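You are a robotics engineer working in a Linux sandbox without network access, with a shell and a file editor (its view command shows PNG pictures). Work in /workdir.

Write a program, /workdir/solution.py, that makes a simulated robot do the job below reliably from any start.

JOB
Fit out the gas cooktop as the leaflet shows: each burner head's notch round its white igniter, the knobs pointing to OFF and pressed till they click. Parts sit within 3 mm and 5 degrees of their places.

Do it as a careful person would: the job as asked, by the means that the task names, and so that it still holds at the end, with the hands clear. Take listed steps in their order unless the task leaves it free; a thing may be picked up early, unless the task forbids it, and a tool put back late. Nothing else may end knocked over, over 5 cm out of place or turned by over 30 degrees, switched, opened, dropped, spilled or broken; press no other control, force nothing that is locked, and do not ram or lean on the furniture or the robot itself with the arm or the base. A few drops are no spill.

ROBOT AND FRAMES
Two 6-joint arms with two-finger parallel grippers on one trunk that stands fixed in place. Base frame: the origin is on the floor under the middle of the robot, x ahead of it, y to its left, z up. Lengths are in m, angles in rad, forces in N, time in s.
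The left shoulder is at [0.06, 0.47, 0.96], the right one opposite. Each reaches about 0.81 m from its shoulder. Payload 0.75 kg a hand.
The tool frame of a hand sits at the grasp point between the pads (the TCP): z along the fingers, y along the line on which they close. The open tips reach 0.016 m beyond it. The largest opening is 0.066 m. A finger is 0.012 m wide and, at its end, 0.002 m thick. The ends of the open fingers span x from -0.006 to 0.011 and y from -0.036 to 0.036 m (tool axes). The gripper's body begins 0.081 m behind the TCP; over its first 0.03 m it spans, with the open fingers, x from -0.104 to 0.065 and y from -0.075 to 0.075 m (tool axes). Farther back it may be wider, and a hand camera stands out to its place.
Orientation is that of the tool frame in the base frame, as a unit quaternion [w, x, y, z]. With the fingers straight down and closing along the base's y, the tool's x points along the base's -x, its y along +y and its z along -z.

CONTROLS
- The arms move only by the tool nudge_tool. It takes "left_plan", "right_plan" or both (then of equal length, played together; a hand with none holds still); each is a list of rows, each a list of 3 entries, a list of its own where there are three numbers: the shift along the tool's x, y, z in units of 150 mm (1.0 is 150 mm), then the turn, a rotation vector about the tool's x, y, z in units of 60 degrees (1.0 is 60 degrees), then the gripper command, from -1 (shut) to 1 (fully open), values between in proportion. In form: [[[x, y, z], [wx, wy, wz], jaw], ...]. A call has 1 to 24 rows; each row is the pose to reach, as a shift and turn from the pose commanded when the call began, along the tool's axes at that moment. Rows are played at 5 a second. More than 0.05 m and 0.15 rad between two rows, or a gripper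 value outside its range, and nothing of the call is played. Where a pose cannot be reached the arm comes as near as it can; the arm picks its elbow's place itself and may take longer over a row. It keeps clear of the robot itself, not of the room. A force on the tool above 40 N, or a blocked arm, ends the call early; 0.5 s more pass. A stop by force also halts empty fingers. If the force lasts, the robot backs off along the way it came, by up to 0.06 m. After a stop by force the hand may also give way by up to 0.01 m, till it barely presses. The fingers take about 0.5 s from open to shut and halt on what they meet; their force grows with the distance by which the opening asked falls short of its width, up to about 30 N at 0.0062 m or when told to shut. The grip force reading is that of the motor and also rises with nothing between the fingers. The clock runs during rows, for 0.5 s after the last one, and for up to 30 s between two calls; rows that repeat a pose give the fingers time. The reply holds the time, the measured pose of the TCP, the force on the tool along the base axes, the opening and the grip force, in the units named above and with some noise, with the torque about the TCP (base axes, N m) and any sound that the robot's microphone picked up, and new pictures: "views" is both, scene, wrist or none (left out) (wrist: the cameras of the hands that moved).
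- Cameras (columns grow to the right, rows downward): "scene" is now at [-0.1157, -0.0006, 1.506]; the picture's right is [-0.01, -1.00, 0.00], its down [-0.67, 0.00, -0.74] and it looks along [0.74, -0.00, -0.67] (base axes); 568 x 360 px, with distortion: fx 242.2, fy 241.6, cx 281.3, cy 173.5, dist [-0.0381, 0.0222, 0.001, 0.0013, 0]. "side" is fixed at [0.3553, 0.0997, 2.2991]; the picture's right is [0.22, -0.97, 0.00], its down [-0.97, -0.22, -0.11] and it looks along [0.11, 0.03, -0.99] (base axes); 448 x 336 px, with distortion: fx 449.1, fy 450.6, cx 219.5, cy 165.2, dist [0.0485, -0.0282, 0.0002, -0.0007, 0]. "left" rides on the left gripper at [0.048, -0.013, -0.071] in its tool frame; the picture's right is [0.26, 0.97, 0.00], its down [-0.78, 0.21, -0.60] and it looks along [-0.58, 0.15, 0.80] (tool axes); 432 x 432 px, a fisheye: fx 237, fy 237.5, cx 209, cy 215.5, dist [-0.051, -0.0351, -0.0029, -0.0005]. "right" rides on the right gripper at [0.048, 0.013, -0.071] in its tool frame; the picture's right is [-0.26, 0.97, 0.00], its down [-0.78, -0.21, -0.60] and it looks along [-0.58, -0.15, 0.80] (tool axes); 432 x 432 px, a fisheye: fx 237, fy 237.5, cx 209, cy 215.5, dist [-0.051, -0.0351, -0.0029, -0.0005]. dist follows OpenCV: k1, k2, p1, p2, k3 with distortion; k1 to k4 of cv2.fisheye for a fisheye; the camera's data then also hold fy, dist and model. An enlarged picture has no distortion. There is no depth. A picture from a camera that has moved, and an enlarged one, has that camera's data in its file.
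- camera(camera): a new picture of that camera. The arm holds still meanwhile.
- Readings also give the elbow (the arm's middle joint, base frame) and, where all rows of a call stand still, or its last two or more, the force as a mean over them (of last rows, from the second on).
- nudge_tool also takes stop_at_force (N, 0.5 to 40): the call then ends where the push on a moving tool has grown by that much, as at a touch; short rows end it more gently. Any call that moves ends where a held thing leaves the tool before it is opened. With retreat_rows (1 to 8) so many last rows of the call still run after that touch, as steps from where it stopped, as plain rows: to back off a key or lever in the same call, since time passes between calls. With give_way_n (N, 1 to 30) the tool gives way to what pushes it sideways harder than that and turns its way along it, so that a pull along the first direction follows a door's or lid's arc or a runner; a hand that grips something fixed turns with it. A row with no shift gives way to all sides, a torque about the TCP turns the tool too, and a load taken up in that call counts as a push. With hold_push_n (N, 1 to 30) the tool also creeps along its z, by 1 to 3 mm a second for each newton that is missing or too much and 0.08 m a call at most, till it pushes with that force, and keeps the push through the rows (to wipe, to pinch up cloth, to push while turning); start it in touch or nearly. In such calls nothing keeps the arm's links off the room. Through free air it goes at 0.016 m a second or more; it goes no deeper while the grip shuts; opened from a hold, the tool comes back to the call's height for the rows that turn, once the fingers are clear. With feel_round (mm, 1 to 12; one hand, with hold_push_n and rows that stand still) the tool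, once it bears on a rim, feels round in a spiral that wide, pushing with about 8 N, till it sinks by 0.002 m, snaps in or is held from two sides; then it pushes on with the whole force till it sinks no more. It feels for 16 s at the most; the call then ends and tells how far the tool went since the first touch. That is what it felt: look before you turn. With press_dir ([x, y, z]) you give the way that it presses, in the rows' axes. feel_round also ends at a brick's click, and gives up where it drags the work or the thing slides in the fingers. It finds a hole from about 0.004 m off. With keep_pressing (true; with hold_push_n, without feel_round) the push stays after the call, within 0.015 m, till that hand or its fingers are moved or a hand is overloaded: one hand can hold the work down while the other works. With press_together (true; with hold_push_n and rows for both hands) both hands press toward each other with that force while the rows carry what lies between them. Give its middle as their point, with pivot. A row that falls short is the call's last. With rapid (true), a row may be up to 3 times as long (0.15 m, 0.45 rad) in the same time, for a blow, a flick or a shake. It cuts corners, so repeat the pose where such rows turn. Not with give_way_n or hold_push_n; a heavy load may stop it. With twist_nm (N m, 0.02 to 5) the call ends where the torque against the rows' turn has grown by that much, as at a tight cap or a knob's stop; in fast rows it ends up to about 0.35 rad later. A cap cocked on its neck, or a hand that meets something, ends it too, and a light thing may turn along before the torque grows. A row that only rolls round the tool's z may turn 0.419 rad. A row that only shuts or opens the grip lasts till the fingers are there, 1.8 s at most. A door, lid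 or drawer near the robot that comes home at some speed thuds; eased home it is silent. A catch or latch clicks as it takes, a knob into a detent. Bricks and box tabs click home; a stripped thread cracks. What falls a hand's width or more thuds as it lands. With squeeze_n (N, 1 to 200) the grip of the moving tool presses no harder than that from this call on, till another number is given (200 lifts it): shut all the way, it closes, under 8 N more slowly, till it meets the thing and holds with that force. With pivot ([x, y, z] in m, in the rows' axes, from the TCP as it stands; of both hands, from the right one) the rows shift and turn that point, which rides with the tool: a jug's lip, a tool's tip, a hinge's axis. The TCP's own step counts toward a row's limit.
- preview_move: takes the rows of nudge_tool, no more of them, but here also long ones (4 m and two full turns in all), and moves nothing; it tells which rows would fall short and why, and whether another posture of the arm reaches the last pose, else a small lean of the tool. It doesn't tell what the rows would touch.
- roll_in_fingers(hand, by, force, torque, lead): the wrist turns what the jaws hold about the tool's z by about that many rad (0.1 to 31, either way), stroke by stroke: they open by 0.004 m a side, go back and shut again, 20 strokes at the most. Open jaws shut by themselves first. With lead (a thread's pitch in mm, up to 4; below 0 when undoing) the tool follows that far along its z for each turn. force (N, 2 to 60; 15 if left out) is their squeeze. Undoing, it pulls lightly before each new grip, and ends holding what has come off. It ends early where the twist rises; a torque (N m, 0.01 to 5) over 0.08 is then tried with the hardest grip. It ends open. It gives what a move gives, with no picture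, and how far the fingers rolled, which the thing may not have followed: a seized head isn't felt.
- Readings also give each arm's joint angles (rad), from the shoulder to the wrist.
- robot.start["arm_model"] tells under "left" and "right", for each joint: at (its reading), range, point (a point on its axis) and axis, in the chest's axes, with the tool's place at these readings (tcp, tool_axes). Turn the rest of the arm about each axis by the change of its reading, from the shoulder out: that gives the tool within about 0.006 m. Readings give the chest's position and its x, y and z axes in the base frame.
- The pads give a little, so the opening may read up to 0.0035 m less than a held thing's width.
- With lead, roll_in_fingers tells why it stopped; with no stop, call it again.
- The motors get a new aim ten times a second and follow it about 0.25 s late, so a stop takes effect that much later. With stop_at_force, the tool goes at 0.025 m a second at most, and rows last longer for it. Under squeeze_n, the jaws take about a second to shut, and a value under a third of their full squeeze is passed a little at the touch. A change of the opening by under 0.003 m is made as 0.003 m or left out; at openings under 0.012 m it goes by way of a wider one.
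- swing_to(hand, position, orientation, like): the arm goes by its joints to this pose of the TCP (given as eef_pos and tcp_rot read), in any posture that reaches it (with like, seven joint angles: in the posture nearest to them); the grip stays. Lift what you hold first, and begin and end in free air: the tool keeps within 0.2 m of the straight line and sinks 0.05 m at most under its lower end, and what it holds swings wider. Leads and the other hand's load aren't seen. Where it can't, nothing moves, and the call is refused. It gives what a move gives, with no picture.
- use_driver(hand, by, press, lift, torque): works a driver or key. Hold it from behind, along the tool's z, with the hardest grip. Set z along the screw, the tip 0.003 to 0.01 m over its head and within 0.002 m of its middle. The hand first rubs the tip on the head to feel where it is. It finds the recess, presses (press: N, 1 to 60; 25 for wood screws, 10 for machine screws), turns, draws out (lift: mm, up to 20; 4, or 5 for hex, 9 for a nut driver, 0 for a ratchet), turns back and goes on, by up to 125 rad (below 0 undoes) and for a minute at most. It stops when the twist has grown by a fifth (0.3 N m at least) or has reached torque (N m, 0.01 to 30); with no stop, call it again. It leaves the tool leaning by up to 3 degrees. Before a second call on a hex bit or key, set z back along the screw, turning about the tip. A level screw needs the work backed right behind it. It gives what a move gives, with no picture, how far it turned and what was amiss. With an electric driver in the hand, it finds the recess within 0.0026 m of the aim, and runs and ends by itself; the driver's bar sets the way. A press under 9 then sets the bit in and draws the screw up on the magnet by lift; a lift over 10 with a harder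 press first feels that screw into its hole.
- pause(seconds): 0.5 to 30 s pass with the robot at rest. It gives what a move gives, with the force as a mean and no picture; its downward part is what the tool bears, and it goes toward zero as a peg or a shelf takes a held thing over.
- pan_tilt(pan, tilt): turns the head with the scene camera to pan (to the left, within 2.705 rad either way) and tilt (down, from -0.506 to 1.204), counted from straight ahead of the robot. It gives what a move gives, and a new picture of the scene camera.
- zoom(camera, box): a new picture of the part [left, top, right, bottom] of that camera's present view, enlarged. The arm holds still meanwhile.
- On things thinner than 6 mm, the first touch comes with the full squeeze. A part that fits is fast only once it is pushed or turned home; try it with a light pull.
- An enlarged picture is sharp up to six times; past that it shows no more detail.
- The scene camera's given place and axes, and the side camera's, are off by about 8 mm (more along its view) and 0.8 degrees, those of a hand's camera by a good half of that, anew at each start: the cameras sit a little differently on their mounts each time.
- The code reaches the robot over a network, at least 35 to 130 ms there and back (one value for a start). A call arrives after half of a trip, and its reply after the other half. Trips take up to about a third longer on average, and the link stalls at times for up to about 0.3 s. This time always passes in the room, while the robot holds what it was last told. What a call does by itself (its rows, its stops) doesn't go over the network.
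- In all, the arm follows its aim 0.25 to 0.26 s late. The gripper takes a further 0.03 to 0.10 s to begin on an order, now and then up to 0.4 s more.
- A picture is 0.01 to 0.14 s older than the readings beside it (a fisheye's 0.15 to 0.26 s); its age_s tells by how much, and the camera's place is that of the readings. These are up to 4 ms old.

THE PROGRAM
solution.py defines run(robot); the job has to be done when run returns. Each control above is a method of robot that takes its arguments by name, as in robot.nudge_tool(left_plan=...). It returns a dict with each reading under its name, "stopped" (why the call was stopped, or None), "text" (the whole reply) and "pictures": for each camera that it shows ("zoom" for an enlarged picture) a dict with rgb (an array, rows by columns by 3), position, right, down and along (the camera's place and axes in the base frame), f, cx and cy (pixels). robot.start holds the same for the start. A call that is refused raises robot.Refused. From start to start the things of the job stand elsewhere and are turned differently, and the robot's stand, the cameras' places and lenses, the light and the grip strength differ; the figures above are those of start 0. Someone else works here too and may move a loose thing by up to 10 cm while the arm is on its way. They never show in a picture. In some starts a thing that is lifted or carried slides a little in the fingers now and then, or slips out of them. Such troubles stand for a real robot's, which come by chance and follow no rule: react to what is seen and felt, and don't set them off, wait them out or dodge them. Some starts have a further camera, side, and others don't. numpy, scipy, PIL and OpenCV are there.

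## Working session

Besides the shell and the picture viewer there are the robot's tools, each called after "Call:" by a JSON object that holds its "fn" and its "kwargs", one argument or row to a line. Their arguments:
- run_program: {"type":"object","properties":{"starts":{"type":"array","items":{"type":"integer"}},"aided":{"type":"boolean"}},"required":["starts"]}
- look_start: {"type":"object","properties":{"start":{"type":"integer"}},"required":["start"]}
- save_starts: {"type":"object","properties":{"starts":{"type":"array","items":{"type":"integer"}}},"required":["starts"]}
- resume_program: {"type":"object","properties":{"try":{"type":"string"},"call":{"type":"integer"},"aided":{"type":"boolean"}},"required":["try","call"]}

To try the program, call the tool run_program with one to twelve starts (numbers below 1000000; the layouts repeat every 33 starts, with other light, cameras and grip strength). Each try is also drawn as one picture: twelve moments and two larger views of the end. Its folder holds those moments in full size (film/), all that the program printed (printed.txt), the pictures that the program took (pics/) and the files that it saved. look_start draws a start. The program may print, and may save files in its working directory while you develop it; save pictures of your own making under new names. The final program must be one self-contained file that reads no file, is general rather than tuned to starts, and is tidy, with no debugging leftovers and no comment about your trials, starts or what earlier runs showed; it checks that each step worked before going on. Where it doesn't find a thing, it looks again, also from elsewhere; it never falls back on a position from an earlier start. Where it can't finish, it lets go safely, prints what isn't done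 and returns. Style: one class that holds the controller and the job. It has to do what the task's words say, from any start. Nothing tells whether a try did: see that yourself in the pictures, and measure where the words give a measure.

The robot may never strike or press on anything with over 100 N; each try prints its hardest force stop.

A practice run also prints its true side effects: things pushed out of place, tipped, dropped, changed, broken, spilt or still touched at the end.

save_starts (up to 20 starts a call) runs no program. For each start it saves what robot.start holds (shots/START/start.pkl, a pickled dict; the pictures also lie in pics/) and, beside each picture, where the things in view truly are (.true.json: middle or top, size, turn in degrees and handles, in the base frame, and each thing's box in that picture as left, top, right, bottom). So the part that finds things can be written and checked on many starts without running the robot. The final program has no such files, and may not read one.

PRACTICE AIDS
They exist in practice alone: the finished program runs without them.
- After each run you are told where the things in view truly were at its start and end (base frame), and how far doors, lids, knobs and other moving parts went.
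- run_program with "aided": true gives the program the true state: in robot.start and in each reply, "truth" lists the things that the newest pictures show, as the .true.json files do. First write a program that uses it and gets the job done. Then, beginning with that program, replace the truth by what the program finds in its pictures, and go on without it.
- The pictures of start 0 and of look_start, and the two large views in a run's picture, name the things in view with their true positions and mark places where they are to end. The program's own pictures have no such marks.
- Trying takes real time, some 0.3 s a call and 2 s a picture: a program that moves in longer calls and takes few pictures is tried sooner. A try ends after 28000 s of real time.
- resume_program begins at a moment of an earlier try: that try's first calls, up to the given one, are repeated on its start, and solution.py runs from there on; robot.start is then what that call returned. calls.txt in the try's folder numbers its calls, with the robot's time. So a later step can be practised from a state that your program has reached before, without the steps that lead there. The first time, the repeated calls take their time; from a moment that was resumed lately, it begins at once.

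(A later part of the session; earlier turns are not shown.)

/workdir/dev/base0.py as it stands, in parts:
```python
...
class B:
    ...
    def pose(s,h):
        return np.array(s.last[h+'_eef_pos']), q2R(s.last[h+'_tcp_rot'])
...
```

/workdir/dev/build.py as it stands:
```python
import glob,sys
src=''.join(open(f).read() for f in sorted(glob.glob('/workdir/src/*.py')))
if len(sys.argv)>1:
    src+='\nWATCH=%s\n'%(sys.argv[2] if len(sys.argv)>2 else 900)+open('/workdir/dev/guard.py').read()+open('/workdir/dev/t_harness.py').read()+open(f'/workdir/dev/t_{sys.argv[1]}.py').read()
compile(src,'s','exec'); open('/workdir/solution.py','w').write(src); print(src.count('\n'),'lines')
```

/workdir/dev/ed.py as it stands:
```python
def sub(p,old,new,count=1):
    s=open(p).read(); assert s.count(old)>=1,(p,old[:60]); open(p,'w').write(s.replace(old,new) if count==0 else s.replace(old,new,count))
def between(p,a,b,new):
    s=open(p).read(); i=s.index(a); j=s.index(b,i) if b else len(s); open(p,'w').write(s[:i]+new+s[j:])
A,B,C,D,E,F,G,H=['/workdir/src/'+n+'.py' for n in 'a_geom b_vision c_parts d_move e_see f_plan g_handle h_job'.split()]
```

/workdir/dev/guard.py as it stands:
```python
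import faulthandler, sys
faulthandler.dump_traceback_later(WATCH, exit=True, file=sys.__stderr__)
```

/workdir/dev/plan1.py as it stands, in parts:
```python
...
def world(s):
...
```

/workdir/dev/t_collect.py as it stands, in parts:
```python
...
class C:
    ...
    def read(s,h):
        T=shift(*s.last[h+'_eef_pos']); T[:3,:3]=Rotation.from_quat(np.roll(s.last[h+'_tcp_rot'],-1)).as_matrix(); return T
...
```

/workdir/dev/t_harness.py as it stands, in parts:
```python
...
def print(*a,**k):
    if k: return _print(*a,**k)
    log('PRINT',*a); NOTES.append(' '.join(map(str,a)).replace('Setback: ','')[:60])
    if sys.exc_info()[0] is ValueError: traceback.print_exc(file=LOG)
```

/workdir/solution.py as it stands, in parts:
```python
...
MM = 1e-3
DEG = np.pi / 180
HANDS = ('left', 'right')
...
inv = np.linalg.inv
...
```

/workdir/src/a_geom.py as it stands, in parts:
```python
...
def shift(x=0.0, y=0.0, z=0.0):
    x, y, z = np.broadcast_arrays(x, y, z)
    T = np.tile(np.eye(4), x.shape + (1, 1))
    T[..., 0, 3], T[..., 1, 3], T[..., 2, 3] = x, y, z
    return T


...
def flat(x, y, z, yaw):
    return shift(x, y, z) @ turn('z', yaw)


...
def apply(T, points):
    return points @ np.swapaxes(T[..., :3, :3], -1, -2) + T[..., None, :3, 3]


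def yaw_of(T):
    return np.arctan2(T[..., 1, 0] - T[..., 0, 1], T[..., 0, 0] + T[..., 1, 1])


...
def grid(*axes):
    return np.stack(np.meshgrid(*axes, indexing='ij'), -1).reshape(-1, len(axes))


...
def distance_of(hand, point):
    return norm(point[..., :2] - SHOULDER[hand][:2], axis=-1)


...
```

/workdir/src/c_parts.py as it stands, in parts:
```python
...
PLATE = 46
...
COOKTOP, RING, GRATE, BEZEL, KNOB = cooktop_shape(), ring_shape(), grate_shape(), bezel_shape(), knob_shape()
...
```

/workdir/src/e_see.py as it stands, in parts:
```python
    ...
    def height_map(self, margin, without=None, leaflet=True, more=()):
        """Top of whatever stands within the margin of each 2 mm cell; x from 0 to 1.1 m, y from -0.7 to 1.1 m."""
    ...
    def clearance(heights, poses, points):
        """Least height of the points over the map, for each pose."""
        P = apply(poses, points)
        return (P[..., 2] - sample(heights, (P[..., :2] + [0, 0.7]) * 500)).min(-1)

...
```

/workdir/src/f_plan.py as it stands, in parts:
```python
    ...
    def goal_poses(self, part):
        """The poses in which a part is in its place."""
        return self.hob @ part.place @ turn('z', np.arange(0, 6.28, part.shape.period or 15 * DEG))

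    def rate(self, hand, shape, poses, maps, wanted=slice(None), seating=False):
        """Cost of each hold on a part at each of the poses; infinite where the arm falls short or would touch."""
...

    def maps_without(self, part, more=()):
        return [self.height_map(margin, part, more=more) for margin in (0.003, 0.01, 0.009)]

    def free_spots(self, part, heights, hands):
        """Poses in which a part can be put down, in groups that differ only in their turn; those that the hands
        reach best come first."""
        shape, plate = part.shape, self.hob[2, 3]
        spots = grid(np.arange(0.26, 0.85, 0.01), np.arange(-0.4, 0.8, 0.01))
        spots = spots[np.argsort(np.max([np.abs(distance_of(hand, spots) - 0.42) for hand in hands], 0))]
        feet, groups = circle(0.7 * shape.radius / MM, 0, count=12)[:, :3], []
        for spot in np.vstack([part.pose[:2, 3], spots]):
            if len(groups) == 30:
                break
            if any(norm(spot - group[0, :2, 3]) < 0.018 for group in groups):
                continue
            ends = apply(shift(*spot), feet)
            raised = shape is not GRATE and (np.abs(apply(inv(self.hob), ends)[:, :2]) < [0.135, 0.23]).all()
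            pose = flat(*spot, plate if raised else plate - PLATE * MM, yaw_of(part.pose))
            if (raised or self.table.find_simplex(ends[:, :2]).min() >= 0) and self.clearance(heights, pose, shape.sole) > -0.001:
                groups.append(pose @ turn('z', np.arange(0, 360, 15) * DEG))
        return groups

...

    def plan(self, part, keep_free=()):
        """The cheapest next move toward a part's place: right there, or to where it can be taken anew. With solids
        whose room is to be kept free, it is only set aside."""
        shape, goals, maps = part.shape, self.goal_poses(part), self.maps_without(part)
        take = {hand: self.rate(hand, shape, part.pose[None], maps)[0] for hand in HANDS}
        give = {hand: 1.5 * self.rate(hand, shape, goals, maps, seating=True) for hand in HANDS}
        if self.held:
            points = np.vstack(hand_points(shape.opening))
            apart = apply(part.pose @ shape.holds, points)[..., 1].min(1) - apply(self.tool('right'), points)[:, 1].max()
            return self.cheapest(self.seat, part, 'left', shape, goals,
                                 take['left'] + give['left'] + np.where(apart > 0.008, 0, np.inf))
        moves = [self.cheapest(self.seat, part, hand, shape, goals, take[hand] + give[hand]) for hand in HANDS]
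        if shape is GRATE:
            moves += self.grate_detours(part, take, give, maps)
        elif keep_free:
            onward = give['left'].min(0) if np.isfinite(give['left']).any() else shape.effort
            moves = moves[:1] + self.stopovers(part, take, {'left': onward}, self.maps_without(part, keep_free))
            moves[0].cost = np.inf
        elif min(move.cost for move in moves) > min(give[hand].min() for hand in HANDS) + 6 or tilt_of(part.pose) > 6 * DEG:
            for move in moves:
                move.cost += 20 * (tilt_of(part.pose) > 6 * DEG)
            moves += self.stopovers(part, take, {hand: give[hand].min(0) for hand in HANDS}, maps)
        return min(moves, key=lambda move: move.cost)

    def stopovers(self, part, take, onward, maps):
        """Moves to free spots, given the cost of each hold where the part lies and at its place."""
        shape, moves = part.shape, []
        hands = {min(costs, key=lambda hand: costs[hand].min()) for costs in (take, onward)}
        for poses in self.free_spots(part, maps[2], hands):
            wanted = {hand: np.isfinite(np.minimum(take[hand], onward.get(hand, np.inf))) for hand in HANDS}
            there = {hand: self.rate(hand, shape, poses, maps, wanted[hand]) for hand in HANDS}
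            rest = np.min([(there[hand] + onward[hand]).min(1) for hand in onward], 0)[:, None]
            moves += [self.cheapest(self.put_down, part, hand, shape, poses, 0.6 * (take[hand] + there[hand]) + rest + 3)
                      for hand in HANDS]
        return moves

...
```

```bash
cd /workdir; cat > /tmp/e4.py <<'EOF'
exec(open('/workdir/dev/ed.py').read())
sub(F,'''def free_spots(self, part, heights, hands):
        """Poses in which a part can be put down, in groups that differ only in their turn; those that the hands
        reach best come first."""''','''def free_spots(self, part, heights, hands, briefly=True):
        """Poses in which a part can be put down, in groups that differ only in their turn; those that the hands
        reach best come first. Briefly, it may also lie on the cooktop's plate."""''')
sub(F,"raised = shape is not GRATE and (np.abs","raised = briefly and shape is not GRATE and (np.abs")
sub(F,"{'left': onward}, self.maps_without(part, keep_free))","{'left': onward}, self.maps_without(part, keep_free), False)")
sub(F,"def stopovers(self, part, take, onward, maps):","def stopovers(self, part, take, onward, maps, briefly=True):")
sub(F,"self.free_spots(part, maps[2], hands):","self.free_spots(part, maps[2], hands, briefly):")
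EOF
python3 /tmp/e4.py; timeout 500 python3 dev/plan2.py $(seq 0 19); python3 dev/build.py b 6000
```

```text
0  rL27/2 rR27/3 hL9/4 hL30/6 cL9/2 cL30/5 gL17/2 TOW36(L9) gR45/7P gL35/8 bL0/1 bR9/5^> bL9/2 kL9/2 kL0/1 2s
1  rL27/2 rR27/6^> rL27/2 hL9/2 hL24/4 cL9/2 cL24/4 gL9/1 TOW12(L9) gR30/10D gR45/7P gL35/7 bL0/1 bL35/6 kL0/1 kL0/1 1s
2  rL27/2 rR27/6 hL0/1 hL17/3 cL0/2 cL24/4 gL24/6 gR45/7P gL35/7 bL0/1 bL9/2 kL0/1 kL0/1 0s
3  rL27/2 rR27/2 hL17/2 hL35/8 cL17/2 cL35/6 gL40/11 TOW54(L9) gR17/8D gR45/6P gL35/7 bL0/1 bL24/4 kL0/1 kL0/1 PUSH45 room 0.17 -> [-16.  14.   0.] 1s
4  rL27/2 rR27/3 hL0/2 hR0/7> hL17/3 cL9/1 cL17/3 TOW48(L35) gL24/3 gR45/9P gL35/5 bL17/3 bL30/8 kL18/7> kL17/2 kL24/4 PUSH30 room 0.09 -> [-16.   8.   0.] 2s
5  rL27/2 hL0/4> TOW72(L17) rR27/3 hR9/7^> hL17/3 hL35/9 cL17/3 cR45/9 gL30/4 kL0/5> kL9/5> TOW48(L9) gR17/10D gR45/7P gL35/6 bL0/1 bR9/5^> bL9/1 kL0/1 kL0/1 PUSH105 room 0.07 -> [-18.  15.   0.] 5s
6  rL27/2 rL27/3 hL0/1 hL9/3 cL0/2 cL9/2 gL0/1 gR17/8D gR45/7P gL35/5 bL0/1 bL0/2 kL0/1 kL9/3 1s
7  rL27/2 rR27/6^> rL27/2 hL9/3 hL30/6 cL9/2 cL30/5 gL17/4D gL9/1 TOW24(L9) gR17/9D gR45/7P gL35/8 bL9/2 bR17/6> bL9/1 kL0/1 kL30/5 2s
8  rL27/2 rR27/5 hL0/2 hL24/4 cL9/2 cL24/3 gL9/1 gR45/8P gL35/8 bL0/2 bL17/3 kL0/1 kL0/1 1s
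9  rL27/2 rL27/4 hL0/2 hL9/2 cL0/2 cL17/3 gL17/2 gR50/11P gL35/5 bL9/2 bL17/3 kL0/1 kL0/1 1s
10  rL27/2 rR27/3 hL9/3 hL30/7 cL9/2 cL30/5 gL24/4 kL0/5> TOW30(L9) gR30/10D gR45/7P gL35/8 bL0/1 bR17/5> bL9/1 kL0/1 kL0/1 3s
11  rL27/2 rR27/3 hL9/4 TOW15(L9) hL35/8 cL9/2 cL35/6 gL24/6 TOW54(L9) gR17/8D gR45/7P gL35/8 bL0/1 bR0/5> bL9/2 kL0/1 kL18/7^> kL0/1 PUSH60 room 0.13 -> [-14.  13.  -0.] 4s
12  rL27/2 X hL9/3 hL30/6 cL9/2 cL30/5 gL30/5D gL9/1 TOW33(L9) gR50/11P gL35/7 bL0/1 bR9/5> bL9/1 kL0/1 kL0/1 3s
13  rL27/2 rR27/3 hL9/3 hL30/6 cL9/2 cR9/9^> cL30/5 gL17/4D gL9/2 kL0/5> TOW39(L9) gR17/9D gR45/7P gL35/8 bL0/1 bR9/5> bL9/2 kL0/1 kL0/1 5s
14  rL27/2 rR27/10> rL27/6 hL17/4 hL35/6 cL9/2 cL35/6 gL17/3 kL0/5> TOW48(L9) gR17/10D gR45/7P gL35/7 bL0/1 bR17/6> bL9/1 kL0/1 kL0/1 4s
15  rL27/2 rR27/6^> rL27/2 hL9/2 hL30/5 cL9/2 cL24/4 gL17/2 TOW18(L9) gR17/9D gR45/7P gL35/7 bL0/1 bR9/5> bL9/1 kL0/1 kL0/1 2s
16  rL27/2 rR27/2 hL9/2 cL0/13> TOW63(L9) hR40/7 cL9/2 cL35/6 bL0/8> kL9/13> kL0/8> TOW42(L30) TOW42(L35) gL30/5D gL9/2 gR17/9D gR45/7P gL35/6 bL9/2 bR0/11> bL24/7 kL9/2 kL24/4 PUSH105 room 0.00 -> [-16.   8.  15.] 5s
17  rL27/2 hL24/8> cL0/7> TOW66(L17) rR27/2 hL17/2 hL35/8 cL17/2 cL35/6 gL30/27D gL17/2 kL9/5> TOW48(L9) gR17/10D gR45/7P gL35/7 bL0/2 bR9/5^> bL9/1 kL0/1 kL9/2 PUSH100 room 0.08 -> [-18.  15.  -0.] 8s
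18  rL27/2 rR27/3 hR0/6> hL17/2 TOW36(L9) hL0/10^> hL35/6 cL9/2 cL35/6 gL30/7 TOW51(L9) gR45/6P gL35/7 bL0/1 bL35/6 kL35/8^> kL0/1 kL9/2 PUSH75 room 0.08 -> [-15.  13.  -0.] 4s
19  rL27/2 rR27/6^> rL27/2 hL9/4 hL35/8 cL9/2 cL35/6 gL9/2 kL0/5> TOW57(L9) gR45/9P gL35/7 bL0/1 bL35/7 kL0/1 kL0/1 PUSH50 room 0.19 -> [-16.  12.   0.] 4s
1709 lines
```

```bash
cd /workdir; cat > /tmp/a.py <<'E'
exec(open('/workdir/dev/plan1.py').read().split("if __name__")[0])
c=world(12); print(c.hob[:3,3],yaw_of(c.hob)/DEG); print([(p.shape.name[-5:],(p.pose[:2,3]*1e3).round()) for p in c.parts])
p=c.parts[0]; p.fitted=True; p.pose=p.place; p=c.parts[1]
maps=c.maps_without(p); shape=p.shape
for h in HANDS: print(h,c.rate(h,shape,p.pose[None],maps).min(),c.rate(h,shape,c.goal_poses(p),maps,seating=True).min(),distance_of(h,(c.hob@p.place)[:3,3]))
for g in c.free_spots(p,maps[2],set(HANDS)): print((g[0,:3,3]*1e3).round(),[round(c.rate(h,shape,g,maps).min(),1) for h in HANDS],end='; ')
pts=c.table.points; c.table=Delaunay(grid(*np.array([pts.min(0),pts.max(0)]).T)); m=c.plan(p); print(m.cost,m.target[:3,3])
E
timeout 100 python3 /tmp/a.py
```

```text
[0.59 0.2  0.79] 2.0
[(' ring', array([468., 587.])), (' ring', array([ 466., -391.])), (' head', array([376., -22.])), (' head', array([396., 370.])), ('r cap', array([360., 271.])), ('r cap', array([ 354., -120.])), ('grate', array([779., 584.])), ('grate', array([ 681., -225.])), ('bezel', array([365., 468.])), ('bezel', array([ 517., -162.])), ('knob', array([385., 171.])), ('knob', array([383.,  99.]))]
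left inf 0.7062044802126595 0.6834970039237181
right 0.6451228558632023 inf 0.7906835035671369
[ 466. -391.  740.] [np.float64(inf), np.float64(0.6)]; [ 400. -210.  740.] [np.float64(inf), np.float64(0.7)]; [ 420. -200.  740.] [np.float64(inf), np.float64(0.7)]; [ 420. -220.  740.] [np.float64(inf), np.float64(0.7)]; [ 440. -220.  740.] [np.float64(inf), np.float64(0.7)]; [ 410. -240.  740.] [np.float64(inf), np.float64(0.7)]; [ 430. -240.  740.] [np.float64(inf), np.float64(0.7)]; [ 450. -240.  740.] [np.float64(inf), np.float64(0.7)]; [ 420. -260.  740.] [np.float64(inf), np.float64(0.6)]; [ 440. -260.  740.] [np.float64(inf), np.float64(0.7)]; [ 470. -250.  740.] [np.float64(inf), np.float64(0.7)]; [ 420. -280.  740.] [np.float64(inf), np.float64(0.6)]; [ 440. -280.  740.] [np.float64(inf), np.float64(0.7)]; [ 460. -270.  740.] [np.float64(inf), np.float64(0.7)]; [ 490. -260.  740.] [np.float64(inf), np.float64(0.7)]; [ 430. -300.  740.] [np.float64(inf), np.float64(0.6)]; [ 460. -290.  740.] [np.float64(inf), np.float64(0.7)]; [ 480. -280.  740.] [np.float64(inf), np.float64(0.7)]; [ 500. -280.  740.] [np.float64(inf), np.float64(0.7)]; [ 450. -310.  740.] [np.float64(inf), np.float64(0.7)]; [ 430. -320.  740.] [np.float64(inf), np.float64(0.6)]; [ 480. -300.  740.] [np.float64(inf), np.float64(0.7)]; [ 500. -300.  740.] [np.float64(inf), np.float64(0.7)]; [ 450. -330.  740.] [np.float64(inf), np.float64(0.6)]; [ 470. -320.  740.] [np.float64(inf), np.float64(0.7)]; [ 490. -320.  740.] [np.float64(inf), np.float64(0.7)]; [ 440. -350.  740.] [np.float64(inf), np.float64(0.6)]; [ 470. -340.  740.] [np.float64(inf), np.float64(0.7)]; [ 510. -320.  740.] [np.float64(inf), np.float64(0.7)]; [ 490. -340.  740.] [np.float64(inf), np.float64(0.7)]; inf [0.62 0.08 0.79]
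```

```bash
cd /workdir; cat > /tmp/e5.py <<'EOF'
exec(open('/workdir/dev/ed.py').read())
between(F,"            ends = apply(shift(*spot), feet)","                groups.append",'''            raised = briefly and shape is not GRATE and (np.abs(apply(inv(self.hob), np.r_[spot, 0][None])[0, :2]) < [0.105, 0.2]).all()
            pose = flat(*spot, plate if raised else plate - PLATE * MM, yaw_of(part.pose))
            if (raised or self.table.find_simplex(spot + feet).min() >= 0) and self.clearance(heights, pose, shape.sole) > -0.001:
''')
sub(F,"count=12)[:, :3], []","count=12)[:, :2], []")
sub(F,'''    def maps_without(self, part, more=()):
        return [self.height_map(margin, part, more=more) for margin in (0.003, 0.01, 0.009)]''','''    def maps_without(self, part, more=(), care=1.0):
        """Height maps with the margins that the fingers need, that the gripper's body needs and that is welcome."""
        return [self.height_map(care * margin, part, more=more) for margin in (0.003, 0.01, 0.009)]''')
sub(F,"def plan(self, part, keep_free=()):","def plan(self, part, keep_free=(), care=1.0):")
sub(F,"self.goal_poses(part), self.maps_without(part)\n","self.goal_poses(part), self.maps_without(part, care=care)\n")
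sub(F,'''        return min(moves, key=lambda move: move.cost)
''','''        move = min(moves, key=lambda move: move.cost)
        return self.plan(part, care=0.3) if np.isinf(move.cost) and care == 1 and not keep_free else move
''')
EOF
python3 /tmp/e5.py; timeout 500 python3 dev/plan2.py 1 7 12 14 15 19; python3 dev/build.py b 6000
```

```text
1  rL27/2 rR27/6^> rL27/2 hL9/2 hL24/4 cL9/2 cL24/4 gL9/1 TOW12(L9) gR30/10D gR45/7P gL35/7 bL0/1 bL35/6 kL0/1 kL0/1 1s
7  rL27/2 rR27/6^> rL27/2 hL9/3 hL30/6 cL9/2 cL30/5 gL17/4D gL9/1 TOW24(L9) gR17/9D gR45/7P gL35/8 bL9/2 bR17/6> bL9/1 kL0/1 kL30/5 3s
12  rL27/2 rR27/6^> rL27/2 hL9/3 hL30/6 cL9/2 cL30/5 gL30/5D gL9/1 TOW33(L9) gR50/11P gL35/7 bL0/1 bR9/5> bL9/1 kL0/1 kL0/1 5s
14  rL27/2 rR27/6^> rL27/2 hL17/4 hL35/6 cL9/2 cL35/6 gL17/3 kL0/5> TOW48(L9) gR17/10D gR45/7P gL35/7 bL0/1 bR17/6> bL9/1 kL0/1 kL0/1 3s
15  rL27/2 rR27/5^> rL27/2 hL9/2 hL30/5 cL9/2 cL24/4 gL17/2 TOW18(L9) gR17/9D gR45/7P gL35/7 bL0/1 bR9/5> bL9/1 kL0/1 kL0/1 3s
19  rL27/2 rR27/6^> rL27/2 hL9/4 hL35/8 cL9/2 cL35/6 gL9/2 kL0/5> TOW57(L9) gR45/9P gL35/7 bL0/1 bL35/7 kL0/1 kL0/1 PUSH50 room 0.19 -> [-16.  12.   0.] 2s
1710 lines
```

Call:
{"fn": "run_program", "kwargs": {
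  "starts": [3,4,7,16,12,17],
  "aided": true
}}

```text
start 3: the program ran to its end; ended at 618 s after 408 calls; force stops 0; side effects: none; picture: runs/037_start3/film.png
truly, at the start (base frame, m): gas cooktop middle [0.58, 0.128, 0.777], turned -98.0 degrees; drip ring middle [0.455, 0.604, 0.747], turned -22.0 degrees; large burner head middle [0.356, -0.025, 0.752], turned 176.0 degrees; large burner cap middle [0.356, 0.294, 0.747], turned -60.0 degrees; burner grate middle [0.726, 0.505, 0.765], turned 152.0 degrees; knob bezel middle [0.454, 0.458, 0.744], turned -67.0 degrees; drip ring middle [0.412, -0.272, 0.747], turned -134.0 degrees; small burner head middle [0.332, 0.449, 0.752], turned -102.0 degrees; small burner cap middle [0.375, 0.048, 0.747], turned -90.0 degrees; burner grate middle [0.633, -0.241, 0.765], turned 99.0 degrees; knob bezel middle [0.346, -0.106, 0.744], turned 20.0 degrees; control knob middle [0.356, 0.196, 0.752], turned 151.0 degrees; control knob middle [0.348, 0.121, 0.752], turned 160.0 degrees
truly, at the end (base frame, m): gas cooktop middle [0.55, 0.149, 0.777], turned -105.0 degrees; drip ring middle [0.609, 0.254, 0.793], turned -114.0 degrees; large burner head middle [0.608, 0.255, 0.804], turned -105.0 degrees; large burner cap middle [0.607, 0.255, 0.817], turned 178.0 degrees; burner grate middle [0.609, 0.255, 0.811], turned 165.0 degrees; knob bezel middle [0.465, 0.219, 0.79], turned -96.0 degrees; drip ring middle [0.548, 0.028, 0.793], turned -38.0 degrees; small burner head middle [0.547, 0.027, 0.804], turned -105.0 degrees; small burner cap middle [0.547, 0.027, 0.817], turned -150.0 degrees; burner grate middle [0.547, 0.027, 0.811], turned 165.0 degrees; knob bezel middle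 [0.442, 0.131, 0.79], turned 80.0 degrees; control knob middle [0.465, 0.218, 0.807], turned -105.0 degrees; control knob middle [0.442, 0.131, 0.807], turned -105.0 degrees
['The cooktop is fitted out.']

start 4: the program ran to its end; ended at 683 s after 417 calls; force stops 2, the hardest at 40 N; side effects: none; picture: runs/037_start4/film.png
truly, at the start (base frame, m): gas cooktop middle [0.583, 0.192, 0.777], turned 91.0 degrees; drip ring middle [0.448, 0.655, 0.747], turned -23.0 degrees; large burner head middle [0.362, -0.035, 0.752], turned -76.0 degrees; large burner cap middle [0.375, 0.272, 0.747], turned -90.0 degrees; burner grate middle [0.67, 0.581, 0.765], turned 79.0 degrees; knob bezel middle [0.329, 0.518, 0.744], turned -84.0 degrees; drip ring middle [0.44, -0.309, 0.747], turned 35.0 degrees; small burner head middle [0.357, 0.364, 0.752], turned 140.0 degrees; small burner cap middle [0.375, 0.048, 0.747], turned -90.0 degrees; burner grate middle [0.684, -0.255, 0.765], turned -112.0 degrees; knob bezel middle [0.417, -0.117, 0.744], turned 110.0 degrees; control knob middle [0.377, 0.179, 0.752], turned -4.0 degrees; control knob middle [0.346, 0.116, 0.752], turned 99.0 degrees
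truly, at the end (base frame, m): gas cooktop middle [0.545, 0.211, 0.777], turned 92.0 degrees; drip ring middle [0.513, 0.327, 0.793], turned -84.0 degrees; large burner head middle [0.522, 0.092, 0.804], turned 93.0 degrees; large burner cap middle [0.523, 0.091, 0.817], turned 153.0 degrees; burner grate middle [0.512, 0.326, 0.811], turned 2.0 degrees; knob bezel middle [0.643, 0.26, 0.79], turned -5.0 degrees; drip ring middle [0.523, 0.092, 0.793], turned 136.0 degrees; small burner head middle [0.512, 0.327, 0.804], turned 93.0 degrees; small burner cap middle [0.513, 0.327, 0.817], turned -41.0 degrees; burner grate middle [0.522, 0.092, 0.811], turned 92.0 degrees; knob bezel middle [0.647, 0.17, 0.79], turned 175.0 degrees; control knob middle [0.643, 0.26, 0.807], turned 92.0 degrees; control knob middle [0.647, 0.17, 0.807], turned 93.0 degrees
['it found no way there; nothing moved', 'stopped in row 2 (left hand): the held thing left the tool; ', 'stopped in row 13 (left hand): the force on the tool passed ', 'stopped in row 12 (left hand): the force on the tool passed ', 'The cooktop is fitted out.']

start 7: the program ran to its end; ended at 683 s after 427 calls; force stops 0; side effects: none; picture: runs/037_start7/film.png
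truly, at the start (base frame, m): gas cooktop middle [0.581, 0.202, 0.777], turned -87.0 degrees; drip ring middle [0.439, 0.727, 0.747], turned 173.0 degrees; large burner head middle [0.361, -0.022, 0.752], turned -4.0 degrees; large burner cap middle [0.38, 0.339, 0.747], turned -83.0 degrees; burner grate middle [0.729, 0.636, 0.765], turned -40.0 degrees; knob bezel middle [0.537, 0.488, 0.744], turned -132.0 degrees; drip ring middle [0.48, -0.307, 0.747], turned 53.0 degrees; small burner head middle [0.357, 0.487, 0.752], turned -6.0 degrees; small burner cap middle [0.384, 0.07, 0.747], turned -60.0 degrees; burner grate middle [0.705, -0.203, 0.765], turned -91.0 degrees; knob bezel middle [0.554, -0.09, 0.744], turned -65.0 degrees; control knob middle [0.383, 0.241, 0.752], turned -170.0 degrees; control knob middle [0.409, -0.107, 0.752], turned -174.0 degrees
truly, at the end (base frame, m): gas cooktop middle [0.563, 0.211, 0.777], turned -91.0 degrees; drip ring middle [0.594, 0.328, 0.793], turned 97.0 degrees; large burner head middle [0.593, 0.329, 0.804], turned -89.0 degrees; large burner cap middle [0.592, 0.329, 0.817], turned 156.0 degrees; burner grate middle [0.594, 0.329, 0.811], turned -91.0 degrees; knob bezel middle [0.463, 0.259, 0.79], turned 108.0 degrees; drip ring middle [0.589, 0.092, 0.793], turned 127.0 degrees; small burner head middle [0.589, 0.093, 0.804], turned -91.0 degrees; small burner cap middle [0.589, 0.094, 0.817], turned -107.0 degrees; burner grate middle [0.589, 0.092, 0.811], turned 89.0 degrees; knob bezel middle [0.462, 0.168, 0.79], turned -24.0 degrees; control knob middle [0.464, 0.258, 0.807], turned -92.0 degrees; control knob middle [0.462, 0.168, 0.807], turned -92.0 degrees
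['The cooktop is fitted out.']

start 16: the program ran to its end; ended at 123 s after 101 calls; force stops 0; side effects: none; picture: runs/037_start16/film.png
truly, at the start (base frame, m): gas cooktop middle [0.632, 0.104, 0.777], turned 96.0 degrees; drip ring middle [0.516, 0.622, 0.747], turned -52.0 degrees; large burner head middle [0.398, -0.106, 0.752], turned 0.0 degrees; large burner cap middle [0.416, 0.231, 0.747], turned -82.0 degrees; burner grate middle [0.785, 0.497, 0.765], turned 120.0 degrees; knob bezel middle [0.412, 0.356, 0.744], turned 148.0 degrees; drip ring middle [0.47, -0.331, 0.747], turned -95.0 degrees; small burner head middle [0.598, 0.455, 0.752], turned -157.0 degrees; small burner cap middle [0.424, 0.012, 0.747], turned -88.0 degrees; burner grate middle [0.726, -0.304, 0.765], turned -137.0 degrees; knob bezel middle [0.398, -0.205, 0.744], turned -90.0 degrees; control knob middle [0.401, 0.139, 0.752], turned 149.0 degrees; control knob middle [0.425, 0.076, 0.752], turned 20.0 degrees
truly, at the end (base frame, m): gas cooktop middle [0.632, 0.104, 0.777], turned 96.0 degrees; drip ring middle [0.533, 0.584, 0.747], turned -56.0 degrees; large burner head middle [0.398, -0.106, 0.752], turned 0.0 degrees; large burner cap middle [0.416, 0.231, 0.747], turned -82.0 degrees; burner grate middle [0.785, 0.497, 0.765], turned 120.0 degrees; knob bezel middle [0.412, 0.356, 0.744], turned 148.0 degrees; drip ring middle [0.47, -0.331, 0.747], turned -95.0 degrees; small burner head middle [0.598, 0.455, 0.752], turned -157.0 degrees; small burner cap middle [0.424, 0.012, 0.747], turned -88.0 degrees; burner grate middle [0.726, -0.304, 0.765], turned -137.0 degrees; knob bezel middle [0.398, -0.205, 0.744], turned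 -90.0 degrees; control knob middle [0.401, 0.139, 0.752], turned 149.0 degrees; control knob middle [0.425, 0.076, 0.752], turned 20.0 degrees
['stopped in row 7 (left hand): the held thing left the tool; ', 'the drip ring is out of reach', 'the drip ring is out of reach', 'the drip ring is out of reach', 'the drip ring is out of reach', 'the drip ring is out of reach', 'the drip ring is out of reach', 'the drip ring is out of reach', 'the drip ring is out of reach', 'the drip ring is out of reach', 'the drip ring is out of reach', 'the drip ring is out of reach', 'the drip ring is out of reach', 'the drip ring is out of reach', 'Not fitted: drip ring, drip ring, large burner head, small b']

start 12: the program ran to its end; ended at 580 s after 394 calls; force stops 0; side effects: none; picture: runs/037_start12/film.png
truly, at the start (base frame, m): gas cooktop middle [0.592, 0.201, 0.777], turned -88.0 degrees; drip ring middle [0.468, 0.587, 0.747], turned -78.0 degrees; large burner head middle [0.376, -0.022, 0.752], turned 11.0 degrees; large burner cap middle [0.36, 0.271, 0.747], turned -90.0 degrees; burner grate middle [0.779, 0.584, 0.765], turned 28.0 degrees; knob bezel middle [0.365, 0.468, 0.744], turned -100.0 degrees; drip ring middle [0.466, -0.391, 0.747], turned -87.0 degrees; small burner head middle [0.396, 0.37, 0.752], turned 151.0 degrees; small burner cap middle [0.354, -0.12, 0.747], turned -110.0 degrees; burner grate middle [0.681, -0.225, 0.765], turned 151.0 degrees; knob bezel middle [0.517, -0.162, 0.744], turned -52.0 degrees; control knob middle [0.385, 0.171, 0.752], turned -76.0 degrees; control knob middle [0.383, 0.099, 0.752], turned -119.0 degrees
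truly, at the end (base frame, m): gas cooktop middle [0.57, 0.212, 0.777], turned -93.0 degrees; drip ring middle [0.605, 0.328, 0.793], turned -85.0 degrees; large burner head middle [0.604, 0.328, 0.804], turned -93.0 degrees; large burner cap middle [0.603, 0.327, 0.817], turned 42.0 degrees; burner grate middle [0.603, 0.327, 0.811], turned -3.0 degrees; knob bezel middle [0.485, 0.333, 0.79], turned 140.0 degrees; drip ring middle [0.593, 0.092, 0.793], turned 34.0 degrees; small burner head middle [0.592, 0.093, 0.804], turned -93.0 degrees; small burner cap middle [0.593, 0.092, 0.817], turned -82.0 degrees; burner grate middle [0.592, 0.092, 0.811], turned -93.0 degrees; knob bezel middle [0.517, -0.162, 0.744], turned -52.0 degrees; control knob middle [0.385, 0.171, 0.752], turned -76.0 degrees; control knob middle [0.383, 0.099, 0.752], turned -119.0 degrees
['the bezel is not where it was', 'the bezel does not show in the fingers', 'the bezel is not where it was', 'the bezel is out of reach', 'the bezel is out of reach', 'the bezel is out of reach', 'the bezel is out of reach', 'the bezel is out of reach', 'the bezel is out of reach', 'the bezel is out of reach', 'the bezel is out of reach', 'the bezel is out of reach', 'the bezel is out of reach', 'the bezel is out of reach', 'Not fitted: bezel, bezel, knob, knob']

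start 17: the program ran to its end; ended at 1952 s after 602 calls; force stops 0; side effects: hob grate small on the floor; picture: runs/037_start17/film.png
truly, at the start (base frame, m): gas cooktop middle [0.623, 0.103, 0.777], turned -90.0 degrees; drip ring middle [0.476, 0.635, 0.747], turned 97.0 degrees; large burner head middle [0.423, -0.083, 0.752], turned -135.0 degrees; large burner cap middle [0.429, 0.176, 0.747], turned -74.0 degrees; burner grate middle [0.79, 0.445, 0.765], turned 178.0 degrees; knob bezel middle [0.457, 0.41, 0.744], turned -86.0 degrees; drip ring middle [0.467, -0.34, 0.747], turned -70.0 degrees; small burner head middle [0.561, 0.521, 0.752], turned 171.0 degrees; small burner cap middle [0.397, 0.096, 0.747], turned -85.0 degrees; burner grate middle [0.722, -0.235, 0.765], turned -174.0 degrees; knob bezel middle [0.459, -0.188, 0.744], turned -59.0 degrees; control knob middle [0.576, 0.391, 0.752], turned -52.0 degrees; control knob middle [0.439, 0.329, 0.752], turned -52.0 degrees
truly, at the end (base frame, m): gas cooktop middle [0.584, 0.127, 0.777], turned -99.0 degrees; drip ring middle [0.632, 0.238, 0.793], turned -8.0 degrees; large burner head middle [0.63, 0.239, 0.804], turned -99.0 degrees; large burner cap middle [0.629, 0.24, 0.817], turned -125.0 degrees; burner grate middle [0.793, 0.444, 0.765], turned 179.0 degrees; knob bezel middle [0.457, 0.41, 0.744], turned -86.0 degrees; drip ring middle [0.592, 0.007, 0.793], turned 30.0 degrees; small burner head middle [0.593, 0.007, 0.804], turned -98.0 degrees; small burner cap middle [0.547, 0.033, 0.805], turned -120.0 degrees; burner grate middle [0.342, -0.05, 0.026], turned -110.0 degrees; knob bezel middle [0.459, -0.188, 0.744], turned -59.0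 degrees; control knob middle [0.576, 0.391, 0.752], turned -52.0 degrees; control knob middle [0.439, 0.329, 0.752], turned -52.0 degrees
['the grate does not show in the fingers', 'the grate is not to be seen', 'the grate is not to be seen', 'the grate is not to be seen', 'the grate is not to be seen', 'the grate is not to be seen', 'the grate is not to be seen', 'the grate is not to be seen', 'the grate is not to be seen', 'the grate is not to be seen', 'the grate is not to be seen', 'the grate is not to be seen', 'the grate is not to be seen', 'the grate is not to be seen', 'Not fitted: grate, grate, bezel, bezel, knob, knob']
```

```bash
cd /workdir; ls runs | tail -8; wc -l src/*.py; cat dev/lg.sh
```

```text
036_start5
036_start7
037_start12
037_start16
037_start17
037_start3
037_start4
037_start7
  171 src/a_geom.py
  212 src/b_vision.py
  190 src/c_parts.py
  164 src/d_move.py
  354 src/e_see.py
  114 src/f_plan.py
  239 src/g_handle.py
  144 src/h_job.py
 1588 total
sed 's/\(miss.*\) F \[.*/\1/' $1/log.txt | awk '/miss \[/{sub(/.*miss /,""); gsub(/  +/," "); printf "%s",$0; next}{print " " $0}'
```

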